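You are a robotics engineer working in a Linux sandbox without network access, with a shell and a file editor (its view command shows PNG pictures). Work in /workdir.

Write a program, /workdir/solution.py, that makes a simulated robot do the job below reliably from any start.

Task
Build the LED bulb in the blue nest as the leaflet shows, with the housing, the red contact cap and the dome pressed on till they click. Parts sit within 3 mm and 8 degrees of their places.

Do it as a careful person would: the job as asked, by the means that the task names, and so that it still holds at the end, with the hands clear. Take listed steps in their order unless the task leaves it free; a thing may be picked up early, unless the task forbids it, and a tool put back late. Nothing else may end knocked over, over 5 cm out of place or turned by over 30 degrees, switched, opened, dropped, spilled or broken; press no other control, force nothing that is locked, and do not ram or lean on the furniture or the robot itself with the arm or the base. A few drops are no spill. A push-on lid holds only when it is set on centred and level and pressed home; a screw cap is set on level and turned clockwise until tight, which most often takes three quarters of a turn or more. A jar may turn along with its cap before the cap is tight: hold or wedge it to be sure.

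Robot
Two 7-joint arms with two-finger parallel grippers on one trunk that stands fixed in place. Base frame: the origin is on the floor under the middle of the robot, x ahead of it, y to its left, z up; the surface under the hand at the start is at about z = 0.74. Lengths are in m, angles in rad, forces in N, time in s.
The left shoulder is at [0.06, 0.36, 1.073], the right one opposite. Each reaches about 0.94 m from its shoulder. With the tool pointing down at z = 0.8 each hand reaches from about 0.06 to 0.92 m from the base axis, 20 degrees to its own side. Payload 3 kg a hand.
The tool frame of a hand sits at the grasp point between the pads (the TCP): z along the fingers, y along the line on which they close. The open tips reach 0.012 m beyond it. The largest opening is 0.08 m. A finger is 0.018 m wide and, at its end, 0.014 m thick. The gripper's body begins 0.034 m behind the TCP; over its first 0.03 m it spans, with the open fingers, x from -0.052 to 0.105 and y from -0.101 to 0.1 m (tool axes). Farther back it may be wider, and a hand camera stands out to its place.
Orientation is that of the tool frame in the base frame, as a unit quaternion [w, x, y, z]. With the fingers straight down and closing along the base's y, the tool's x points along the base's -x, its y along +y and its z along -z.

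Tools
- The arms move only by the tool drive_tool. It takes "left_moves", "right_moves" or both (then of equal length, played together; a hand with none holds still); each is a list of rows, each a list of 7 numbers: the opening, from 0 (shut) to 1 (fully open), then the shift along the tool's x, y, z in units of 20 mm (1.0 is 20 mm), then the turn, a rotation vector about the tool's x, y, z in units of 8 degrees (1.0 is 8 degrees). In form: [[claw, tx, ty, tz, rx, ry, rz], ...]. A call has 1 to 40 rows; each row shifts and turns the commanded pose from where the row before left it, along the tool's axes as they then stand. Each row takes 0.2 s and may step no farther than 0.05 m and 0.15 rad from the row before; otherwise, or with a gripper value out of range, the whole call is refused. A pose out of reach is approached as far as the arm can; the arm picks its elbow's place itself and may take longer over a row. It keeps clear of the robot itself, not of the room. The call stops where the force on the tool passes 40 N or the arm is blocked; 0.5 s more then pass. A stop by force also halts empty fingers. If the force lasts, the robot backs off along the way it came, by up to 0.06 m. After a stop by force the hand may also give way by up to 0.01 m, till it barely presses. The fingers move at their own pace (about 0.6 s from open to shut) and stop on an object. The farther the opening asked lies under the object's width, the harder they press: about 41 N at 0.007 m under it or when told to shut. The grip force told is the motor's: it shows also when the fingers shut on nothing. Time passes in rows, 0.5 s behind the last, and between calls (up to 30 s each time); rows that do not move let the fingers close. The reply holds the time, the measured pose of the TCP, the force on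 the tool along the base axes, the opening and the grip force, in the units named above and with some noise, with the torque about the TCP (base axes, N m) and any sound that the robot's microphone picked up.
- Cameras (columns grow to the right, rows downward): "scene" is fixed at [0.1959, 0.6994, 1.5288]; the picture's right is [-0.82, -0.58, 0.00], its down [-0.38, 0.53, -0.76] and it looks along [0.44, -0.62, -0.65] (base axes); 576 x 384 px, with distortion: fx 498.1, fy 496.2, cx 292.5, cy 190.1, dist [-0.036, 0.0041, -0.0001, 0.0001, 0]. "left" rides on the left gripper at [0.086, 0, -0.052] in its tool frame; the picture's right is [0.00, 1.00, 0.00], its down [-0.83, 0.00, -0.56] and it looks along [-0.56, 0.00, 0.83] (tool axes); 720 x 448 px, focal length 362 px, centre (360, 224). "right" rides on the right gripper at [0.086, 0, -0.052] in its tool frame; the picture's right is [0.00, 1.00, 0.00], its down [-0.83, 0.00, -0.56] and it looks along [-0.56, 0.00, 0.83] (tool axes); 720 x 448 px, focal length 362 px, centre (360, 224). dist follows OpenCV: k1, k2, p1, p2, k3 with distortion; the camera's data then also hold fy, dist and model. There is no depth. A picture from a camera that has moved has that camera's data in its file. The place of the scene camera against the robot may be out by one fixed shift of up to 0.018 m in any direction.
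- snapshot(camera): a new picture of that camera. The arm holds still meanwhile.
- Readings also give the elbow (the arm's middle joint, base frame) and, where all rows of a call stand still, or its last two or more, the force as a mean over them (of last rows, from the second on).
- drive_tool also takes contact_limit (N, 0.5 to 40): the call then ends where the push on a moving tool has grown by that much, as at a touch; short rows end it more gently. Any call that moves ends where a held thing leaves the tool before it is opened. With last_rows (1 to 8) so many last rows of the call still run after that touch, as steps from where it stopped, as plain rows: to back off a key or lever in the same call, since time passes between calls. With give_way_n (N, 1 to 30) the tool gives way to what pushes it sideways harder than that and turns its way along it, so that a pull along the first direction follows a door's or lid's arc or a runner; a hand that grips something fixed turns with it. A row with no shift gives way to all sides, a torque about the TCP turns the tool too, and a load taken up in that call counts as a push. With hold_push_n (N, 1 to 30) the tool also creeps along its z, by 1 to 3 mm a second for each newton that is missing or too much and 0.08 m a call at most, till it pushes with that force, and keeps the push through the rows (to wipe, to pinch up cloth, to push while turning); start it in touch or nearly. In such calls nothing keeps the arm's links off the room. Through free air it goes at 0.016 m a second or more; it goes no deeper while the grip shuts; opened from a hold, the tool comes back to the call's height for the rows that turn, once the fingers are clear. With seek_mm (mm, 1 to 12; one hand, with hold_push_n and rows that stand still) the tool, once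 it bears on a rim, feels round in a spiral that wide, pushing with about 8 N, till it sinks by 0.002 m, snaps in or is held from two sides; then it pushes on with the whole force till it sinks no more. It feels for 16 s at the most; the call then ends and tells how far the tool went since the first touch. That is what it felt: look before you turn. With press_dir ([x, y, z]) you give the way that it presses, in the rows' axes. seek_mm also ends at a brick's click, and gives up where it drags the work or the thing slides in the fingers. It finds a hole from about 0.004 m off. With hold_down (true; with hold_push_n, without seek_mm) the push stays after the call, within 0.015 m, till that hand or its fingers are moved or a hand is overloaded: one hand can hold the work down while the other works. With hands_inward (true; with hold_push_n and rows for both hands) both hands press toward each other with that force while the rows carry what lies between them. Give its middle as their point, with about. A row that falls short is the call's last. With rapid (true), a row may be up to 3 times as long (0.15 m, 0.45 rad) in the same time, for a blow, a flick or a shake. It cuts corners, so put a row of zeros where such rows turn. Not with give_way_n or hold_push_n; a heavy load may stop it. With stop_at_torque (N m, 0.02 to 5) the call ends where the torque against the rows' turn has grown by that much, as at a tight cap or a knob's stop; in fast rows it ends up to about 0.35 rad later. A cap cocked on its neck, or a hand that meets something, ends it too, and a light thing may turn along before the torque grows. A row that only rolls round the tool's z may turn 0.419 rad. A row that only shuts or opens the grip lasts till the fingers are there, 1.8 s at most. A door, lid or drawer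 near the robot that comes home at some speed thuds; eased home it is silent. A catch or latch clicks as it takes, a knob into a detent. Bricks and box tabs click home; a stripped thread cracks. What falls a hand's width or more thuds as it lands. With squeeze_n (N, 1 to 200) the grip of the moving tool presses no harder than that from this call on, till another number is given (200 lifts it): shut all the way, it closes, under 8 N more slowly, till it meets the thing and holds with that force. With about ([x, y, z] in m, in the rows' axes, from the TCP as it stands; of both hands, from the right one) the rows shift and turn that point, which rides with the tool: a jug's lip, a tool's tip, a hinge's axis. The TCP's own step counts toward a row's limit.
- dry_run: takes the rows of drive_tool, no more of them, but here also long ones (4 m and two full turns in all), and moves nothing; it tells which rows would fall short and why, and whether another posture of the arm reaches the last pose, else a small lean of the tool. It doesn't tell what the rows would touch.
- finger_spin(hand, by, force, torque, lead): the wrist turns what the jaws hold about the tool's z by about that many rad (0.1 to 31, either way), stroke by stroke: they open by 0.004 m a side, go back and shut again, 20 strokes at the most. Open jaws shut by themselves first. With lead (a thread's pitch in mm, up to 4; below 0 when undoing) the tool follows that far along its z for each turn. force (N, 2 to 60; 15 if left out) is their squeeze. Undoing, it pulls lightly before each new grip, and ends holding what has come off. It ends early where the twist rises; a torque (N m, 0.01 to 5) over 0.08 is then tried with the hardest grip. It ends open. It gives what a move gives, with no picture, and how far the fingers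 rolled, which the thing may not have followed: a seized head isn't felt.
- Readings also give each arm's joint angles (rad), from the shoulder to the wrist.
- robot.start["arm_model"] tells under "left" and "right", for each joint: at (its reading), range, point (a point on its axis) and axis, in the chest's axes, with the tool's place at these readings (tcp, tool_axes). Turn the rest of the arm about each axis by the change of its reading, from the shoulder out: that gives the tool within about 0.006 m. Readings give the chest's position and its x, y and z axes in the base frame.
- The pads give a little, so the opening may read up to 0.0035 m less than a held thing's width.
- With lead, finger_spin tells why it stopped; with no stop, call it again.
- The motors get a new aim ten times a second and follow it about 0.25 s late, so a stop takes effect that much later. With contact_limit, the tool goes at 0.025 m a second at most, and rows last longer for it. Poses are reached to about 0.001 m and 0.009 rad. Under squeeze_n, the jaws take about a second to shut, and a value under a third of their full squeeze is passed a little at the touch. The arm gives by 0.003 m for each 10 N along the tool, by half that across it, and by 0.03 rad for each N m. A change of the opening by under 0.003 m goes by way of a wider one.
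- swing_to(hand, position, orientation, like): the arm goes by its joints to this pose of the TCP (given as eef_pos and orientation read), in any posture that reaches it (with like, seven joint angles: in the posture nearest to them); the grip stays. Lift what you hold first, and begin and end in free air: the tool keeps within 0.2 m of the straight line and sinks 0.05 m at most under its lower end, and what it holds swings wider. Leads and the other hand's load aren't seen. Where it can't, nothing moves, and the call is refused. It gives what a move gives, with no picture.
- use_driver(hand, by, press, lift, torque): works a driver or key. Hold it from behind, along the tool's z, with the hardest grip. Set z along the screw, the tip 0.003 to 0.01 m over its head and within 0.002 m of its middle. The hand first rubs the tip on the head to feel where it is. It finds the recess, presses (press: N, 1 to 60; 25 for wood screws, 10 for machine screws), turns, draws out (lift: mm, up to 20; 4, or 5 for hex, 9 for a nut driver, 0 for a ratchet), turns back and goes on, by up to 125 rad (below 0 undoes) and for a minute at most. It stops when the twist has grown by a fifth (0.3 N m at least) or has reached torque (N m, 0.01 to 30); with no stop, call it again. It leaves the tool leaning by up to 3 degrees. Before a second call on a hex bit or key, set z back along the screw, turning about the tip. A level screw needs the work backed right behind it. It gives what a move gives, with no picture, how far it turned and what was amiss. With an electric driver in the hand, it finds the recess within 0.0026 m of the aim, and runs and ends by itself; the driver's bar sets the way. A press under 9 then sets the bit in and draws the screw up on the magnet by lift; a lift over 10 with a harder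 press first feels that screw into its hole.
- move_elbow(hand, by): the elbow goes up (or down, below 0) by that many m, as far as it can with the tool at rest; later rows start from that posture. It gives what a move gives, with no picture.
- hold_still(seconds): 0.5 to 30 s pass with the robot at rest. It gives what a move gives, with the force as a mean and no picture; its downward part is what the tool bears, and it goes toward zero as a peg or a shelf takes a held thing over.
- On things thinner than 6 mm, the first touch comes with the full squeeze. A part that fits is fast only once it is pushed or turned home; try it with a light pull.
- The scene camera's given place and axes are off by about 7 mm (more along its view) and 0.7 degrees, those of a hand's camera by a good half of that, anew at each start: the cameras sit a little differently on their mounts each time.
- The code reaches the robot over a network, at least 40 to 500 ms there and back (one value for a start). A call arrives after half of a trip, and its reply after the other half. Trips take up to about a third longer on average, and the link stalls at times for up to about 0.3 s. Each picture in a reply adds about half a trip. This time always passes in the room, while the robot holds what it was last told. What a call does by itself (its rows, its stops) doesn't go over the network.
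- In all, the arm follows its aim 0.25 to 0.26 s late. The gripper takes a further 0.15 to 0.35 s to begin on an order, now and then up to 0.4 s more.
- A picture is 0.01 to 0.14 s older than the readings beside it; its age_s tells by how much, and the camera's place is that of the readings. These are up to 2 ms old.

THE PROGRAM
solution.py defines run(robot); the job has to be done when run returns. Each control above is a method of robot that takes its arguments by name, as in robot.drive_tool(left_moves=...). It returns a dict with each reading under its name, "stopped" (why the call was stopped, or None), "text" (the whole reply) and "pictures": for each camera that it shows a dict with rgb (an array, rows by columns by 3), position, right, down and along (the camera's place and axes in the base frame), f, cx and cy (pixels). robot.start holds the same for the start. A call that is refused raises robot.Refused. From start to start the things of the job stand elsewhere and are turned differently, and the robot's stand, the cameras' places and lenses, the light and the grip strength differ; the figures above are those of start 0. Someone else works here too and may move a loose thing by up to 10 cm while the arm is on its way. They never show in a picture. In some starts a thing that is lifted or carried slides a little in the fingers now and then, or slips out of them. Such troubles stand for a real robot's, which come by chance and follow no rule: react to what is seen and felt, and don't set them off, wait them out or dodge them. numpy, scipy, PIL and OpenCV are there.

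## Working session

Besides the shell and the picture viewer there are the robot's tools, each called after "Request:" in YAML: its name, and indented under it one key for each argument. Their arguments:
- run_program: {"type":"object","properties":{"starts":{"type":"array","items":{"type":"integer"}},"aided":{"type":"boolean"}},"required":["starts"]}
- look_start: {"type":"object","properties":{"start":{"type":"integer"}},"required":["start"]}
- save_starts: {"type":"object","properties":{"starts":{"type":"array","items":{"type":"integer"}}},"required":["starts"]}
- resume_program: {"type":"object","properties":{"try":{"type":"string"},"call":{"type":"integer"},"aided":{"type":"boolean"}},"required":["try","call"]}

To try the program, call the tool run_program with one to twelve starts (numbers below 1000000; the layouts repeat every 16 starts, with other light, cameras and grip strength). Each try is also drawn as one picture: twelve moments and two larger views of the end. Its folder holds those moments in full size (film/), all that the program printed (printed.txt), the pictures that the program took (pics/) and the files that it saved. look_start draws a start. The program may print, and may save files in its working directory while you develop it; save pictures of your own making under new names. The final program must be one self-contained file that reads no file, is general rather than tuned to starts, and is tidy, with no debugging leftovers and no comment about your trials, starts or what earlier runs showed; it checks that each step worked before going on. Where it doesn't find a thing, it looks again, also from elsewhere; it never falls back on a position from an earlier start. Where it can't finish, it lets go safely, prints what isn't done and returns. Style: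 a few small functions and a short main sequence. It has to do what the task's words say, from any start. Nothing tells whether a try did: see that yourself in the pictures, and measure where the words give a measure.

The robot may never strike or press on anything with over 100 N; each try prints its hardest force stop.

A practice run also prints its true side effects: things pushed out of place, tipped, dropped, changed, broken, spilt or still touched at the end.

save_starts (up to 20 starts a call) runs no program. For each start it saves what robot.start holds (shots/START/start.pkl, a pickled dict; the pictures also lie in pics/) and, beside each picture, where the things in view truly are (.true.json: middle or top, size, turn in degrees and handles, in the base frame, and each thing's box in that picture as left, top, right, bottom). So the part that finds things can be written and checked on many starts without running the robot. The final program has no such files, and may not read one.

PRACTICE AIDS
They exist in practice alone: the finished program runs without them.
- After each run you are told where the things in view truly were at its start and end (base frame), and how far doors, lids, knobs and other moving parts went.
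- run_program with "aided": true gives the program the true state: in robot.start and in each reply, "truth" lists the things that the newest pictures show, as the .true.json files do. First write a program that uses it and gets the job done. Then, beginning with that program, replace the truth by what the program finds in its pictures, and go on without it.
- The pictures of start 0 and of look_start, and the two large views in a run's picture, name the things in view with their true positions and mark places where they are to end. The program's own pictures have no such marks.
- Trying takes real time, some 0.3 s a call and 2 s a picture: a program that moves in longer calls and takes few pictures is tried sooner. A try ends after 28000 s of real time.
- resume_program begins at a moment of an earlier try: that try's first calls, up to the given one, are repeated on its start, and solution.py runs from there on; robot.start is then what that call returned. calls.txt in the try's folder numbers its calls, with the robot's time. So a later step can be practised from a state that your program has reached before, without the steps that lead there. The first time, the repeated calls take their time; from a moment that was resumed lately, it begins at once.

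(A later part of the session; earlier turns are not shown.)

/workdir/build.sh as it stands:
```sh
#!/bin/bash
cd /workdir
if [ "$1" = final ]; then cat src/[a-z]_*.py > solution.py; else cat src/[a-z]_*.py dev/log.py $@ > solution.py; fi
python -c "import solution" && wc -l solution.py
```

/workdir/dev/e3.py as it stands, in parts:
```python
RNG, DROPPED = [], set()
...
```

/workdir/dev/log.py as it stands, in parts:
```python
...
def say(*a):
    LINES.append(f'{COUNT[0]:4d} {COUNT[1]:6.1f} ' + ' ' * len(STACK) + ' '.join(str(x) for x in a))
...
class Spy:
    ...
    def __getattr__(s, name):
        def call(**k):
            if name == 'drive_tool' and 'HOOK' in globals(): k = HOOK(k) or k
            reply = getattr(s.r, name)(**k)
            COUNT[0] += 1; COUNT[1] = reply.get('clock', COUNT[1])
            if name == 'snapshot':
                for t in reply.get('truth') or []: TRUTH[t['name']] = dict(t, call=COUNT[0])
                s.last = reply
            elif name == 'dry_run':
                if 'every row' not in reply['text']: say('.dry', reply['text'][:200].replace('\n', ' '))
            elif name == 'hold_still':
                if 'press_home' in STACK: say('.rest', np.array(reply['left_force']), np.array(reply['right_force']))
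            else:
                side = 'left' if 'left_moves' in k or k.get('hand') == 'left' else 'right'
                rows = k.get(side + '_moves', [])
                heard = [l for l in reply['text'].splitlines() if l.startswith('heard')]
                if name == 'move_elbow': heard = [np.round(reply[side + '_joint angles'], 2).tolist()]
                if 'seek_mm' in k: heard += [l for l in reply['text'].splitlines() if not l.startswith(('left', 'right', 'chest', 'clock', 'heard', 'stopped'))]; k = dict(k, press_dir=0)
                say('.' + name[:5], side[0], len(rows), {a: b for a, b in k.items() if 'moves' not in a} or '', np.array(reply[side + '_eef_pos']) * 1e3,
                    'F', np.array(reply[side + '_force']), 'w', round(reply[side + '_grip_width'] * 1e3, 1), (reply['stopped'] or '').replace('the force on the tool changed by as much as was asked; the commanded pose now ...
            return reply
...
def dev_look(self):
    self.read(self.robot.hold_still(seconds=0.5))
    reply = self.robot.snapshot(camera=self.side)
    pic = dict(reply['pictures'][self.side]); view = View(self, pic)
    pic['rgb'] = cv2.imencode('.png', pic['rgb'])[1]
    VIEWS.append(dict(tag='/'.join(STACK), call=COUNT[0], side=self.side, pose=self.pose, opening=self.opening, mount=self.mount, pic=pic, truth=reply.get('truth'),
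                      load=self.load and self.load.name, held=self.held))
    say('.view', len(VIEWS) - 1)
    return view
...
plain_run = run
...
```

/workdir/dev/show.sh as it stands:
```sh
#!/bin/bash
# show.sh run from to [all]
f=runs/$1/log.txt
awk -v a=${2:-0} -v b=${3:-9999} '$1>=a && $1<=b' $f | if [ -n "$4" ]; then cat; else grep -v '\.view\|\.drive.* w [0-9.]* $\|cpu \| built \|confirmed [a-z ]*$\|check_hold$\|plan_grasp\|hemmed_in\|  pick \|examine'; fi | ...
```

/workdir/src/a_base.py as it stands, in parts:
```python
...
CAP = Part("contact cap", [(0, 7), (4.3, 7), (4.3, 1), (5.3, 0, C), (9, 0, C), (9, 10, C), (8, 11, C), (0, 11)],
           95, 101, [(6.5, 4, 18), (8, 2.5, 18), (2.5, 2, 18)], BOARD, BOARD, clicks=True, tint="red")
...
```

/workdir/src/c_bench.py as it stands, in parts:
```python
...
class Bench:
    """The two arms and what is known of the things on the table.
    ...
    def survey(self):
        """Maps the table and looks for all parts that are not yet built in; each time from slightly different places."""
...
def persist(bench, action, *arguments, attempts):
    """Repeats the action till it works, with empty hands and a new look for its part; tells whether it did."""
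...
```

```bash
cd /workdir && f() { dev/show.sh $1 $2 $3 all | grep -v "\.view\|cpu \|\.move_\|plan_grasp\|check_hold$\|built nest\|built screw\|built driver\|built heat\|built diode\|\.rest\|pick \|examine" | sed "s/stopped in row/st/; s/{'hold_push_n.*dir': 0}/SEEK/" | cut -c1-130; }; grep "seated\|snap" runs/024_start211/log.txt | cut -c1-200; grep -n "heard" runs/024_start211/calls.txt | head; f 024_start211 310 328; f 024_start211 372 396
```

```text
 121  275.4   seated screw shell True [ 0.5  0.1 -0.3] tilt 0.3 clicked False
 154  333.5   seated housing True [-0.  -0.2 -0.4] tilt 0.3 clicked True
 181  390.2   seated driver True [ 0.7  0.4 -0.2] tilt 1.1 clicked False
 211  459.9   seated heat sink True [ 0.4  0.1 -0. ] tilt 0.7 clicked False
 263  570.0   seated diode board True [ 1.1  0.1 -0.3] tilt 0.7 clicked False
 314  681.5    .drive r 7 {'contact_limit': 6} [639.6  50.5 850.4] F [ 0.8 -0.1  4.8] w 16.8  heard: snap
 323  695.0   seated contact cap True [0.2 0.3 0.6] tilt 1.1 clicked True
 390  839.3   seated dome True [0.5 0.5 0. ] tilt 2.5 clicked True
310 . r 2 {5} [638.8 48.8 858.1] F [-0.2 -0.5 -0.1] w 16.8 
311 . r 1 {5} [639.1 50.3 859.6] F [-0.7 -0.2 -0.1] w 16.8 
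312 . r 1 {5} [637.7 49.4 859.2] F [0.5 0.4 -0.3] w 16.8 
313 . r 5 {6} [639.6 48.8 854.4] F [-0.2 -0.5 -0.7] w 16.8 
313 press_home
314 . r 7 {6} [639.6 50.5 850.4] F [0.8 -0.1 4.8] w 16.8 heard: snap
316 . r 1 [639.4 50.6 850.6] F [-0.6 0.6 0.8] w 25.7 
317 . r 3 [638.6 50.1 859.] F [0.5 -0.5 -0.2] w 25.7 
317 check_stack contact cap
318 . r 7 [639.5 51.4 925.4] F [-0.6 -0.3 -0.3] w 25.7 
321 . r 12 [637.1 45.7 925.9] F [0.3 0.2 0.9] w 25.7 
323 lean [-0.2 0.1] tt 0
323 seated contact cap True [0.2 0.3 0.6] tilt 1.1 clicked True
323 lean [-0.2 0.1] tt 0
323 built housing at [639.9 50.1 795.4] tilt 0.2 ERR [-0.1 0.1 0.4] tt 0 age 0
323 built contact cap at [639.9 50.5 840.8] tilt 1.2 ERR [-0.1 -0.5 -0.2] tt 0 age 0
324 . r 14 [472.2 -440.2 1051.2] F [-0.6 0.3 0.4] w 25.7 
326 cost 3.9 left yaw -13 skew 0 roll -0 gap 8 tips 34.0 direct True
327 . l 14 [640.8 54.5 846.8] F [0.2 1.3 0.9] w 68.8 
328 . l 6 {4} [641.1 51.6 821.7] F [-0.6 0.1 -0.7] w 68.8 
372 . r 26 [641.5 53. 868.5] F [-0.6 -0.1 0.1] w 54.2 
374 held [-0.2 0. 12.6] axis [-1.4 0.] dome at [642. 53.1 876.8] tilt 1.8 ERR [0. 0.1 -0.2] tt 2 age 0
375 . r 9 {5} [640.5 51.1 833.7] F [-0.4 0.1 -0.4] w 54.2 
376 . r 1 {5} [640.7 51.1 835.] F [0.6 -0.7 1.] w 54.2 
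377 . r 1 {5} [639.9 51.8 834.9] F [-1.2 -0.8 0.4] w 54.2 
378 . r 5 {6} [640.3 50.9 831.4] F [-0.9 0.2 2.] w 54.2 
378 press_home
379 . r 8 {6} [640.9 51.8 827.7] F [0.1 0.3 0.7] w 54.2 st 7 TOUCH
381 . r 5 {6} [641.1 52.5 826.6] F [-0.1 0.9 3.5] w 54.2 
383 . r 1 [639.8 52. 823.5] F [0.1 -0.9 0.] w 62.9 
384 . r 10 [640.1 52.5 869.6] F [0.1 0.1 -0.1] w 62.9 
384 check_stack dome
385 . r 8 [636.7 50.1 934.1] F [-0.2 0.2 0.5] w 62.9 
388 . r 13 [638.9 46.2 935.9] F [0.2 0.5 -1.] w 62.9 
390 lean [0.7 2.1] tt 3
390 seated dome True [0.5 0.5 0.] tilt 2.5 clicked True
390 lean [1. 2.4] tt 3
390 built housing at [640.5 51.2 795.4] tilt 2.6 ERR [0.5 0.2 0.4] tt 3 age 0
390 built contact cap at [641.4 53.4 840.7] tilt 1.7 ERR [0.4 -0.6 -0.3] tt 3 age 0
390 built dome at [641.1 52.8 834.1] tilt 2.6 ERR [0.1 -0.2 0.1] tt 3 age 0
391 . r 13 [472.7 -436.8 1048.9] F [-0.2 -0.1 -0.2] w 62.9 
393 cost 3.1 left yaw -8 skew -0 roll -2 gap 8 tips 9.3 direct True
394 . l 12 [641.3 55.2 878.9] F [-0.6 -0.7 -0.2] w 70.6 
395 . l 10 {4} [640.1 52.4 841.2] F [0.9 -0.3 0.2] w 70.6 
396 . l 4 {4} [640.5 53.9 834.9] F [-0.4 0.4 0.] w 70.6 
```

```bash
cd /workdir && rm -rf src_024 && cp -r src src_024 && cat dev/e3.py dev/e2.py
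```

```text
RNG, DROPPED = [], set()
def HOOK(k):
    """drops the load somewhere on its way to the nest"""
    if not STACK or STACK[-1] != 'insert' or 'contact_limit' in k: return
    key = 'left_moves' if 'left_moves' in k else 'right_moves'; arm = BENCH[0].arms[key[0] == 'r']
    rows = k[key]
    if not arm.load or arm.load in DROPPED or len(rows) < 4: return
    DROPPED.add(arm.load)
    if RNG[0].random() > P_DROP: return
    n = int(RNG[0].integers(2, len(rows) + 1)); wide = min(1, (arm.width + 0.012) / 0.08)
    rows = rows[:n] + [[wide, *r[1:]] for r in (rows + [[0] * 7] * 4)[n:n + 3]] + [[wide] + [0] * 6] * 2 + [[0, 0, 0, -2, 0, 0, 0]] * 1 + [[0] * 7] * 4
    say('DROP', arm.load.name, 'row', n, 'of', len(k[key]))
    return {key: rows[:40]}
P_DROP = 0.6
def dev_run(robot):
    RNG.append(np.random.default_rng(int(robot.start['pictures']['left']['rgb'].astype(np.int64).sum())))
    plain_run(robot)
def invert(bench, part):
    giver = pick(bench, part)
    (taker,) = set(bench.arms) - {giver}
    meeting = standing((0.5, 0, 1.0), (0, giver.sign, 0))
    bench.travel(giver, min((meeting @ turn(z=spin * DEG) @ inv(giver.held) for spin in (45, 135, 225, 315)), key=giver.strain))
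    check_hold(giver)
    pose, fingers = giver.pose @ giver.held, apply(giver.pose, hand_points(giver.width))
    ways = [(hold, pose @ turn(z=spin * DEG) @ inv(hold.held)) for hold in holds(part) if abs(hold.skew - np.pi) < .01 for spin in (90, -90)]
    hold, tool = min(ways, key=lambda way: (way[0].cost if part not in (SHELL, CAP) else -way[0].cost) + taker.strain(way[1]))
    taker.claw = (hold.width + 0.016) / 0.08
    bench.move(taker, tool @ shift(z=-sunk(part, hold.held) - 0.03))
    taker.look()
    grip(taker, part, pose, tool, hold.width, 0.008)
    giver.let_go(0.006)
    check_hold(taker)
    set_down(bench, taker)
def dev_run(robot):
    bench = Bench(robot); bench.survey()
    for part in (SINK, BOARD, DOME, HOUSING, SHELL):
        persist(bench, invert, part, attempts=1)
    bench.loose = {}
    persist(bench, Bench.survey, attempts=1)
    for part in STEPS:
        if not persist(bench, build_in, part, attempts=3): break
    persist(bench, Bench.park, attempts=3)
```

```bash
cd /workdir && sed -i 's/check_hold(giver)/check_hold(giver, [giver.look()])/; s/check_hold(taker)/check_hold(taker, [taker.look()])/' dev/e2.py && sed -n '/^def invert/,/set_down/p' dev/e2.py > dev/e8.py && sed -n '1,/^P_DROP/p' dev/e3.py >> dev/e8.py && cat >> dev/e8.py <<'EOF'
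def dev_run(robot):
    RNG.append(np.random.default_rng(int(robot.start['pictures']['left']['rgb'].astype(np.int64).sum())))
    if RNG[0].random() < .5:
        bench = Bench(robot); bench.survey()
        persist(bench, invert, CAP, attempts=1); persist(bench, Bench.park, attempts=2)
        robot.start = robot.hold_still(seconds=2); say('DROP inverted the cap')
    plain_run(robot)
EOF
sed -i "s/if 'press_home' in STACK: say('.rest', np.array(reply\['left_force'\]), np.array(reply\['right_force'\]))/if 'press_home' in STACK or 'heard' in reply['text']: say('.rest', np.array(reply['left_force']), np.array(reply['right_force']), *[l for l in reply['text'].splitlines() if l.startswith('heard')])/" dev/log.py && sed -i 's/    self.read(self.robot.hold_still(seconds=0.5))/    self.rest()/' dev/log.py && ./build.sh dev/e8.py
```

```text
1425 solution.py
```

Request:
run_program:
  starts: [223,224,225,226,227,228,229,234]
  aided: true

```text
start 223: the program ran to its end; ended at 919 s after 444 calls; force stops 0; side effects: none; picture: runs/025_start223/film.png
truly, at the start (base frame, m): screw shell middle [0.82, 0.289, 0.753], turned 42.0 degrees; driver middle [0.609, 0.054, 0.774], turned 163.0 degrees; heat sink middle [0.596, -0.056, 0.748], turned -46.0 degrees; diode board middle [0.772, -0.202, 0.759], turned -73.0 degrees; lamp housing middle [0.835, 0.363, 0.764], turned -46.0 degrees; contact cap middle [0.741, -0.049, 0.745], turned 13.0 degrees; opal dome middle [0.822, -0.381, 0.765], turned 83.0 degrees; drilled parts holder middle [0.74, 0.26, 0.749], turned -90.0 degrees; pegged parts holder middle [0.781, -0.231, 0.75], turned -73.0 degrees
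truly, at the end (base frame, m): screw shell middle [0.74, 0.05, 0.767], turned -13.0 degrees; heat sink middle [0.74, 0.05, 0.822], turned -26.0 degrees; diode board middle [0.741, 0.051, 0.831], turned -56.0 degrees; lamp housing middle [0.74, 0.05, 0.795], turned -43.0 degrees; contact cap middle [0.74, 0.05, 0.841], turned 12.0 degrees; opal dome middle [0.74, 0.05, 0.834], turned 159.0 degrees; drilled parts holder middle [0.74, 0.26, 0.749], turned -90.0 degrees
Setback: the housing has slipped out of the fingers.
Setback: the driver has slipped out of the fingers.
Setback: the driver needs a better grip.
Setback: the driver is not where it was seen.
Setback: the driver needs a better grip.
Setback: the contact cap has slipped out of the fingers.
The bulb is built.

start 224: the program ran to its end; ended at 1868 s after 939 calls; force stops 0; side effects: none; picture: runs/025_start224/film.png
truly, at the start (base frame, m): screw shell middle [0.716, 0.197, 0.753], turned 103.0 degrees; driver middle [0.739, 0.478, 0.774], turned 54.0 degrees; heat sink middle [0.608, -0.116, 0.753], turned 177.0 degrees; diode board middle [0.661, -0.063, 0.759], turned -95.0 degrees; lamp housing middle [0.519, 0.163, 0.764], turned 130.0 degrees; contact cap middle [0.582, 0.075, 0.745], turned 51.0 degrees; opal dome middle [0.478, -0.244, 0.761], turned 114.0 degrees; drilled parts holder middle [0.64, 0.36, 0.749], turned -90.0 degrees; pegged parts holder middle [0.658, -0.093, 0.75], turned -95.0 degrees; leaflet middle [0.9, 0.235, 0.873], turned -84.0 degrees
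truly, at the end (base frame, m): screw shell middle [0.64, 0.15, 0.767], turned 94.0 degrees; driver middle [0.64, 0.15, 0.807], turned -168.0 degrees; heat sink middle [0.559, -0.113, 0.748], turned -6.0 degrees; diode board middle [0.638, 0.151, 0.82], turned -58.0 degrees; lamp housing middle [0.64, 0.15, 0.795], turned 153.0 degrees; contact cap middle [0.631, 0.161, 0.83], turned 61.0 degrees; opal dome middle [0.478, -0.244, 0.761], turned 114.0 degrees; drilled parts holder middle [0.64, 0.36, 0.749], turned -90.0 degrees
Setback: the screw shell has slipped out of the fingers.
Setback: the driver has slipped out of the fingers.
Setback: the driver needs a better grip.
Setback: the left hand does not get through.
Setback: the heat sink has slipped out of the fingers.
Setback: the diode board has slipped out of the fingers.
Setback: the diode board is not where it was seen.
Setback: the contact cap has slipped out of the fingers.
Setback: the contact cap does not go in.
Setback: the contact cap does not go in.
Setback: the contact cap does not go in.
Setback: the contact cap does not sit in its place.
Setback: there is no way to grip the contact cap.
Setback: there is no way to grip the contact cap.
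Setback: there is no way to grip the contact cap.
Setback: there is no way to grip the contact cap.
Setback: there is no way to grip the contact cap.
Not done: contact cap, dome not built in.

start 225: the program ran to its end; ended at 792 s after 406 calls; force stops 0; side effects: none; picture: runs/025_start225/film.png
truly, at the start (base frame, m): screw shell middle [0.537, -0.031, 0.752], turned 98.0 degrees; driver middle [0.6, -0.097, 0.774], turned -36.0 degrees; heat sink middle [0.462, 0.023, 0.748], turned 148.0 degrees; diode board middle [0.492, -0.174, 0.759], turned -93.0 degrees; lamp housing middle [0.452, 0.228, 0.764], turned 149.0 degrees; contact cap middle [0.693, -0.019, 0.745], turned 50.0 degrees; opal dome middle [0.634, -0.249, 0.761], turned 38.0 degrees; drilled parts holder middle [0.59, 0.21, 0.749], turned -90.0 degrees; pegged parts holder middle [0.49, -0.204, 0.75], turned -93.0 degrees; leaflet middle [0.837, 0.096, 0.873], turned -87.0 degrees
truly, at the end (base frame, m): screw shell middle [0.59, 0.0, 0.767], turned 137.0 degrees; driver middle [0.589, 0.0, 0.807], turned -32.0 degrees; heat sink middle [0.59, 0.0, 0.822], turned 158.0 degrees; diode board middle [0.589, 0.0, 0.831], turned -50.0 degrees; lamp housing middle [0.59, 0.0, 0.795], turned 131.0 degrees; contact cap middle [0.589, 0.0, 0.841], turned 44.0 degrees; opal dome middle [0.59, 0.0, 0.834], turned 57.0 degrees; pegged parts holder middle [0.49, -0.204, 0.75], turned -93.0 degrees; drilled parts holder middle [0.59, 0.21, 0.749], turned -90.0 degrees
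Setback: the contact cap is not where it was seen.
Setback: the diode board has slipped out of the fingers.
Setback: the contact cap has slipped out of the fingers.
The bulb is built.

start 226: the program ran to its end; ended at 868 s after 442 calls; force stops 0; side effects: none; picture: runs/025_start226/film.png
truly, at the start (base frame, m): screw shell middle [0.688, 0.236, 0.753], turned -139.0 degrees; driver middle [0.472, 0.38, 0.774], turned 139.0 degrees; heat sink middle [0.703, -0.139, 0.748], turned 21.0 degrees; diode board middle [0.59, -0.11, 0.759], turned -90.0 degrees; lamp housing middle [0.393, 0.193, 0.764], turned 173.0 degrees; contact cap middle [0.763, -0.245, 0.745], turned 95.0 degrees; opal dome middle [0.481, -0.134, 0.761], turned 64.0 degrees; drilled parts holder middle [0.59, 0.31, 0.749], turned -90.0 degrees; pegged parts holder middle [0.59, -0.14, 0.75], turned -90.0 degrees; leaflet middle [0.871, 0.143, 0.873], turned -75.0 degrees
truly, at the end (base frame, m): screw shell middle [0.59, 0.1, 0.767], turned -165.0 degrees; lamp housing middle [0.59, 0.1, 0.795], turned 163.0 degrees; opal dome middle [0.59, 0.099, 0.834], turned 73.0 degrees; drilled parts holder middle [0.59, 0.31, 0.749], turned -90.0 degrees; pegged parts holder middle [0.59, -0.14, 0.75], turned -90.0 degrees
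Setback: the housing has slipped out of the fingers.
Setback: the driver has slipped out of the fingers.
Setback: the contact cap has slipped out of the fingers.
Setback: the dome has slipped out of the fingers.
Setback: the dome is not where it was seen.
The bulb is built.

start 227: the program ran to its end; ended at 654 s after 304 calls; force stops 0; side effects: none; picture: runs/025_start227/film.png
truly, at the start (base frame, m): screw shell middle [0.694, 0.032, 0.753], turned -114.0 degrees; driver middle [0.749, 0.055, 0.774], turned 104.0 degrees; heat sink middle [0.619, -0.014, 0.754], turned 61.0 degrees; diode board middle [0.61, -0.214, 0.759], turned -81.0 degrees; lamp housing middle [0.763, -0.068, 0.764], turned -37.0 degrees; contact cap middle [0.686, -0.231, 0.745], turned -2.0 degrees; opal dome middle [0.675, -0.371, 0.765], turned 56.0 degrees; pegged parts holder middle [0.615, -0.244, 0.75], turned -81.0 degrees; drilled parts holder middle [0.64, 0.26, 0.749], turned -90.0 degrees
truly, at the end (base frame, m): screw shell middle [0.64, 0.05, 0.767], turned -128.0 degrees; driver middle [0.64, 0.05, 0.807], turned 107.0 degrees; heat sink middle [0.639, 0.05, 0.822], turned 1.0 degrees; diode board middle [0.64, 0.05, 0.831], turned -68.0 degrees; lamp housing middle [0.64, 0.05, 0.795], turned -31.0 degrees; contact cap middle [0.64, 0.05, 0.841], turned 18.0 degrees; opal dome middle [0.64, 0.049, 0.834], turned 93.0 degrees; drilled parts holder middle [0.64, 0.26, 0.749], turned -90.0 degrees; pegged parts holder middle [0.615, -0.244, 0.75], turned -81.0 degrees
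Setback: the heat sink has slipped out of the fingers.
The bulb is built.

start 228: the program ran to its end; ended at 1059 s after 549 calls; force stops 3, the hardest at 48 N; side effects: none; picture: runs/025_start228/film.png
truly, at the start (base frame, m): screw shell middle [0.586, 0.237, 0.753], turned -90.0 degrees; driver middle [0.624, 0.349, 0.774], turned -110.0 degrees; heat sink middle [0.615, -0.211, 0.748], turned -32.0 degrees; diode board middle [0.745, -0.137, 0.759], turned -90.0 degrees; lamp housing middle [0.855, 0.105, 0.764], turned -90.0 degrees; contact cap middle [0.668, 0.087, 0.745], turned -66.0 degrees; opal dome middle [0.768, -0.412, 0.761], turned 74.0 degrees; drilled parts holder middle [0.74, 0.26, 0.749], turned -90.0 degrees; pegged parts holder middle [0.745, -0.167, 0.75], turned -90.0 degrees
truly, at the end (base frame, m): screw shell middle [0.74, 0.05, 0.767], turned -99.0 degrees; lamp housing middle [0.74, 0.05, 0.795], turned -99.0 degrees; opal dome middle [0.74, 0.05, 0.834], turned 82.0 degrees; drilled parts holder middle [0.74, 0.26, 0.749], turned -90.0 degrees
Setback: the left hand does not get through.
Setback: the left hand does not get through.
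Setback: the right hand does not get through.
Setback: the heat sink has slipped out of the fingers.
Setback: the diode board has slipped out of the fingers.
Setback: the left hand does not get through.
Setback: the right hand does not get through.
Setback: the contact cap has slipped out of the fingers.
Setback: the dome has slipped out of the fingers.
The bulb is built.

start 229: the program ran to its end; ended at 1022 s after 505 calls; force stops 0; side effects: none; picture: runs/025_start229/film.png
truly, at the start (base frame, m): screw shell middle [0.579, 0.239, 0.753], turned 71.0 degrees; driver middle [0.748, 0.07, 0.774], turned -178.0 degrees; heat sink middle [0.742, 0.012, 0.748], turned 152.0 degrees; diode board middle [0.557, -0.106, 0.759], turned -79.0 degrees; lamp housing middle [0.487, 0.447, 0.764], turned -84.0 degrees; contact cap middle [0.596, 0.048, 0.749], turned -66.0 degrees; opal dome middle [0.729, -0.201, 0.761], turned 81.0 degrees; drilled parts holder middle [0.64, 0.31, 0.749], turned -90.0 degrees
truly, at the end (base frame, m): screw shell middle [0.64, 0.1, 0.767], turned 60.0 degrees; heat sink middle [0.639, 0.099, 0.822], turned 143.0 degrees; diode board middle [0.639, 0.099, 0.831], turned -70.0 degrees; lamp housing middle [0.64, 0.1, 0.795], turned -125.0 degrees; opal dome middle [0.64, 0.1, 0.834], turned 118.0 degrees; drilled parts holder middle [0.64, 0.31, 0.749], turned -90.0 degrees; pegged parts holder middle [0.563, -0.135, 0.75], turned -79.0 degrees
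Setback: the left hand does not get through.
Setback: the screw shell is not where it was seen.
Setback: the screw shell has slipped out of the fingers.
Setback: the contact cap has slipped out of the fingers.
Setback: the dome has slipped out of the fingers.
The bulb is built.

start 234: the program ran to its end; ended at 2321 s after 1044 calls; force stops 2, the hardest at 56 N; side effects: none; picture: runs/025_start234/film.png
truly, at the start (base frame, m): screw shell middle [0.77, 0.161, 0.753], turned -46.0 degrees; driver middle [0.777, 0.113, 0.774], turned 56.0 degrees; heat sink middle [0.616, -0.109, 0.755], turned -142.0 degrees; diode board middle [0.594, -0.288, 0.759], turned -76.0 degrees; lamp housing middle [0.519, 0.122, 0.764], turned -10.0 degrees; contact cap middle [0.734, -0.282, 0.745], turned 27.0 degrees; drilled parts holder middle [0.577, 0.124, 0.749], turned -69.0 degrees; pegged parts holder middle [0.601, -0.317, 0.75], turned -76.0 degrees
truly, at the end (base frame, m): screw shell middle [0.64, -0.05, 0.767], turned -173.0 degrees; heat sink middle [0.64, -0.05, 0.822], turned 176.0 degrees; diode board middle [0.64, -0.05, 0.831], turned -78.0 degrees; lamp housing middle [0.64, -0.05, 0.795], turned 112.0 degrees; contact cap middle [0.495, -0.004, 0.745], turned -132.0 degrees; opal dome middle [0.475, -0.377, 0.761], turned 82.0 degrees; pegged parts holder middle [0.601, -0.317, 0.75], turned -76.0 degrees; drilled parts holder middle [0.577, 0.124, 0.749], turned -69.0 degrees
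Setback: the right hand does not get through.
Setback: the right hand does not get through.
Setback: the contact cap has slipped out of the fingers.
Setback: the contact cap is not in sight.
Setback: the contact cap is not in sight.
Setback: the fingers do not get round the screw shell.
Setback: the fingers do not get round the screw shell.
Setback: the fingers do not get round the screw shell.
Setback: the fingers do not get round the screw shell.
Setback: the fingers do not get round the screw shell.
Setback: the fingers do not get round the screw shell.
Setback: the housing has slipped out of the fingers.
Setback: the diode board has slipped out of the fingers.
Setback: the right hand does not get through.
Setback: the left hand does not get through.
Setback: the contact cap has slipped out of the fingers.
Setback: the left hand does not get through.
Setback: the left hand does not get through.
Setback: the right hand does not get through.
Setback: the fingers do not get round the contact cap.
Setback: the right hand does not get through.
Setback: the right hand does not get through.
Setback: the left hand does not get through.
Not done: contact cap, dome not built in.
```

```bash
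cd /workdir; python dev/sum.py 025 | sed -E 's/contact cap/cap/g; s/diode board/board/g; s/heat sink/sink/g; s/screw shell/shell/g; s/ row [0-9]+ of [0-9]+//g' | cut -c1-1500
```

```text
025_start223 | snaps 3 | 93 DROP housing | 94 ! housing out | 165 DROP driver | 166 ! driver out | 206  97 age 0 match [0.7, 0.74] RIVAL cap 0.07 RIVAL dome 0.34 RIVAL board 0.25 RIVAL sink 0.29 | 207 cost 56.7 left yaw 0 skew 80 roll 0 gap 8 tips 13.3 direct False | 213 ! driver needs a better grip | 213 set_down | 226 driver match [0.38, 0.39] | 226 ERR drive driver 43.7 0.2 0.6 | 226 ! driver is not where it was seen | 266 94 age 0 match [0.63, 0.75] RIVAL cap 0.01 RIVAL dome 0.11 RIVAL board 0.32 RIVAL sink 0.16 | 266 driver match [0.63, 0.75] | 269 cost 53.6 left yaw -1 skew 70 roll 0 gap 8 tips 57.1 direct False | 275 ! driver needs a better grip | 275 set_down | 375 DROP cap | 376 ! cap out | 382 seated cap False [0.4 -0.4 2.2] tilt 0.9 clicked False
025_start224 | snaps 1 | 64 DROP shell | 65 ! shell out | 165 DROP driver | 166 ! driver out | 207 cost 62.0 left yaw 30 skew -90 roll 0 gap 8 tips 58.0 direct False | 213 ! driver needs a better grip | 213 set_down | 219 ! left hand does not get through | 260 dry | 261 cost 18.1 right yaw -30 skew -60 roll 0 gap 8 tips 56.8 | 287 lean 7.3/7 | 287 straighten | 321 DROP sink | 322 ! sink out | 328 ERR built sink 79.7 264.5 73.8 | 342 DROP board | 343 ! board out | 349 seated board False [-3.4 1.3 -5.6] tilt 10.4 clicked False | 349 ERR built sink 79.7 264.6 73.8 | 355 board match [0.43, 0.46] | 355 ERR diode board -6.9 196.3 67.4 | 355 ! board is not where it was seen | 361 ERR built sink 78.2 266. 73.4 | 417 ERR built sink 78. 265.9 73.3 | 417 ERR built board -0.9 0.3 10.7 | 427 DROP cap | 428 ! cap out | 434 ERR built sink 78.1 265.8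 73.4 | 434 ERR built board -1.9 2.9 10.5 | 502 SEEK | 510 ! cap does not go in | 510 set_down | 521 ERR built sink 77.9 265.8 73.3 | 521 ERR built board -0.9 3.7 10.8 | 568 SEEK | 575 ! cap does not go in | 575 set_down | 586 ERR built sink 77.7 265.6 73.3 | 586 ERR built board -1.3 3.7 10.9 | 637 SEEK | 648 ! cap does not go in | 648 set_down | 659 ERR built sink 78. 266. 73.3 | 659 ERR built board -1.1 4. 10.9 | 703 SEEK | 723 lean 6.8/7 | 723 ERR built sink 83.8 262.3 73.4 | 723 ERR built board -2.3 2.7 10.7 | 723 ! cap does not sit in its place | 729 lean 6.6/7 | 729 ERR built sink 83.6 262.2 73.5 | 729 ERR built board -2.5 2.3 10.5 | 729 st
025_start225 | snaps 3 | 63 cap match [-0.3] | 63 ERR conta cap 10.9 67.2 0.8 | 63 ! cap is not where it was seen | 66 DROP inverted the cap | 246 DROP board | 247 ! board out | 318 DROP cap | 319 ! cap out
025_start226 | snaps 3 | 97 DROP housing | 98 ! housing out | 167 DROP driver | 168 ! driver out | 291 DROP cap | 292 ! cap out | 298 seated cap False [0.4 -0.1 2.6] tilt 1.8 clicked False | 338 DROP dome | 339 ! dome out | 379 dome match [0.0, 0.19] | 379 ERR dome  dome 41.7 -37.2 6.7 | 379 ! dome is not where it was seen
025_start227 | snaps 3 | 125 slide driver -0.7 2.6 | 154 DROP sink | 155 ! sink out | 232 slide board -0.1 2.9
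025_start228 | snaps 3 | 77 slide cap 1.6 -5.6 | 77 set_down | 78 stopped in row 3 (right hand): the force on the tool passed its limit  | 78 ! left hand does not get through | 78 set_down | 79 stopped in row 4 (right hand): the force on the tool passed its limit  | 79 ! left hand does not get through | 79 set_down | 83 ! right hand does not get through | 84 DROP inverted the cap | 227 DROP sink | 228 ! sink out | 301 DROP board | 302 ! board out | 375 cost 59.0 left yaw -31 skew -180 roll -0 gap 8 tips 4.5 direct False | 381 hand_over | 391 stopped in row 3 (right hand): the force on the tool passed its limit  | 391 ! left hand does not get through | 391 set_down | 395 ! right hand does not get through | 395 set_down | 412 DROP cap | 413 ! cap out | 486 DROP dome | 487 ! dome out
025_start229 | snaps 3 | 61 cost 16.8 left yaw -157 skew -50 roll 0 gap 8 tips 6.4 | 64 cap match [0.67] | 69 set_down | 77 DROP inverted the cap | 135 shell match [0.0, 0.66] | 135 ERR screw shell 12. -69.3 1.6 | 135 ! shell is not where it was seen | 182 DROP shell | 183 ! shell out | 223 tact cap 0.23 RIVAL driver 0.09 RIVAL board 0.43 RIVAL dome 0.56 RIVAL housing 0.25 RIVAL sink 0.30 | 223 shell match [0.68, 0.62] | 278 ERR drive driver -2.4 -0.4 4.8 | 282 driver match [0.68] | 288 slide driver -0.8 3.3 | 368 DROP cap | 369 ! cap out | 442 DROP dome | 443 ! dome out
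025_start234 | snaps 1 | 79 slide cap 0.5 -5.2 | 79 set_down | 80 stopped in row 3 (left hand): the force on the tool passed its limit a | 80 ! right hand does not get through | 80 set_down | 81 stopped in row 4 (left hand): the force on the tool passed its limit a | 81 ! right hand does not get through | 81 set_down | 85 ! cap out | 86 DROP inverted the cap | 204 ! fingers do not get round the shell | 252 ! fingers do not get round the shell | 300 ! fingers do not get round the shell | 348 ! fingers do not get round the shell | 396 ! fingers do not get round the shell | 444 ! fingers do not get round the shell | 517 DROP housing | 518 ! housing out | 563 cost 9.8 left yaw -159 skew -20 roll 0 gap 8 tips 29.5 | 653 DROP board | 654 ! board out | 688 ERR diode board -1.1 -1.8 -6.3 | 727 cost 59.0 left yaw -28 skew 180 roll 0 gap 8 tips 4.5 direct False | 733 hand_over | 737 ! right hand does not get through | 737 set_down | 753 cost 55.0 right yaw 29 skew 180 roll 0 gap 8 tips 10.5 direct False | 759 hand_over | 762 slide cap -1.0 -4.9 | 763 ! left hand does not get through | 763 set_down | 777 cost 59.1 right yaw 48 skew -180 roll -1 gap 8 tips 4.5 direct False | 783 hand_over | 786 slide cap 0.8 6.4 | 794 DROP cap | 795 ! cap out | 842 cost 59.8 right yaw 30 skew 180 roll -2 gap 8 tips 4.5 direct False | 848 hand_over | 851 slide cap -0.3 -10.9 | 852 ! left hand does not get through | 852 set_down | 866 cost 59.3 right yaw 12 skew -180 roll 0 gap 8 tips 4.5 direct False | 87
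```

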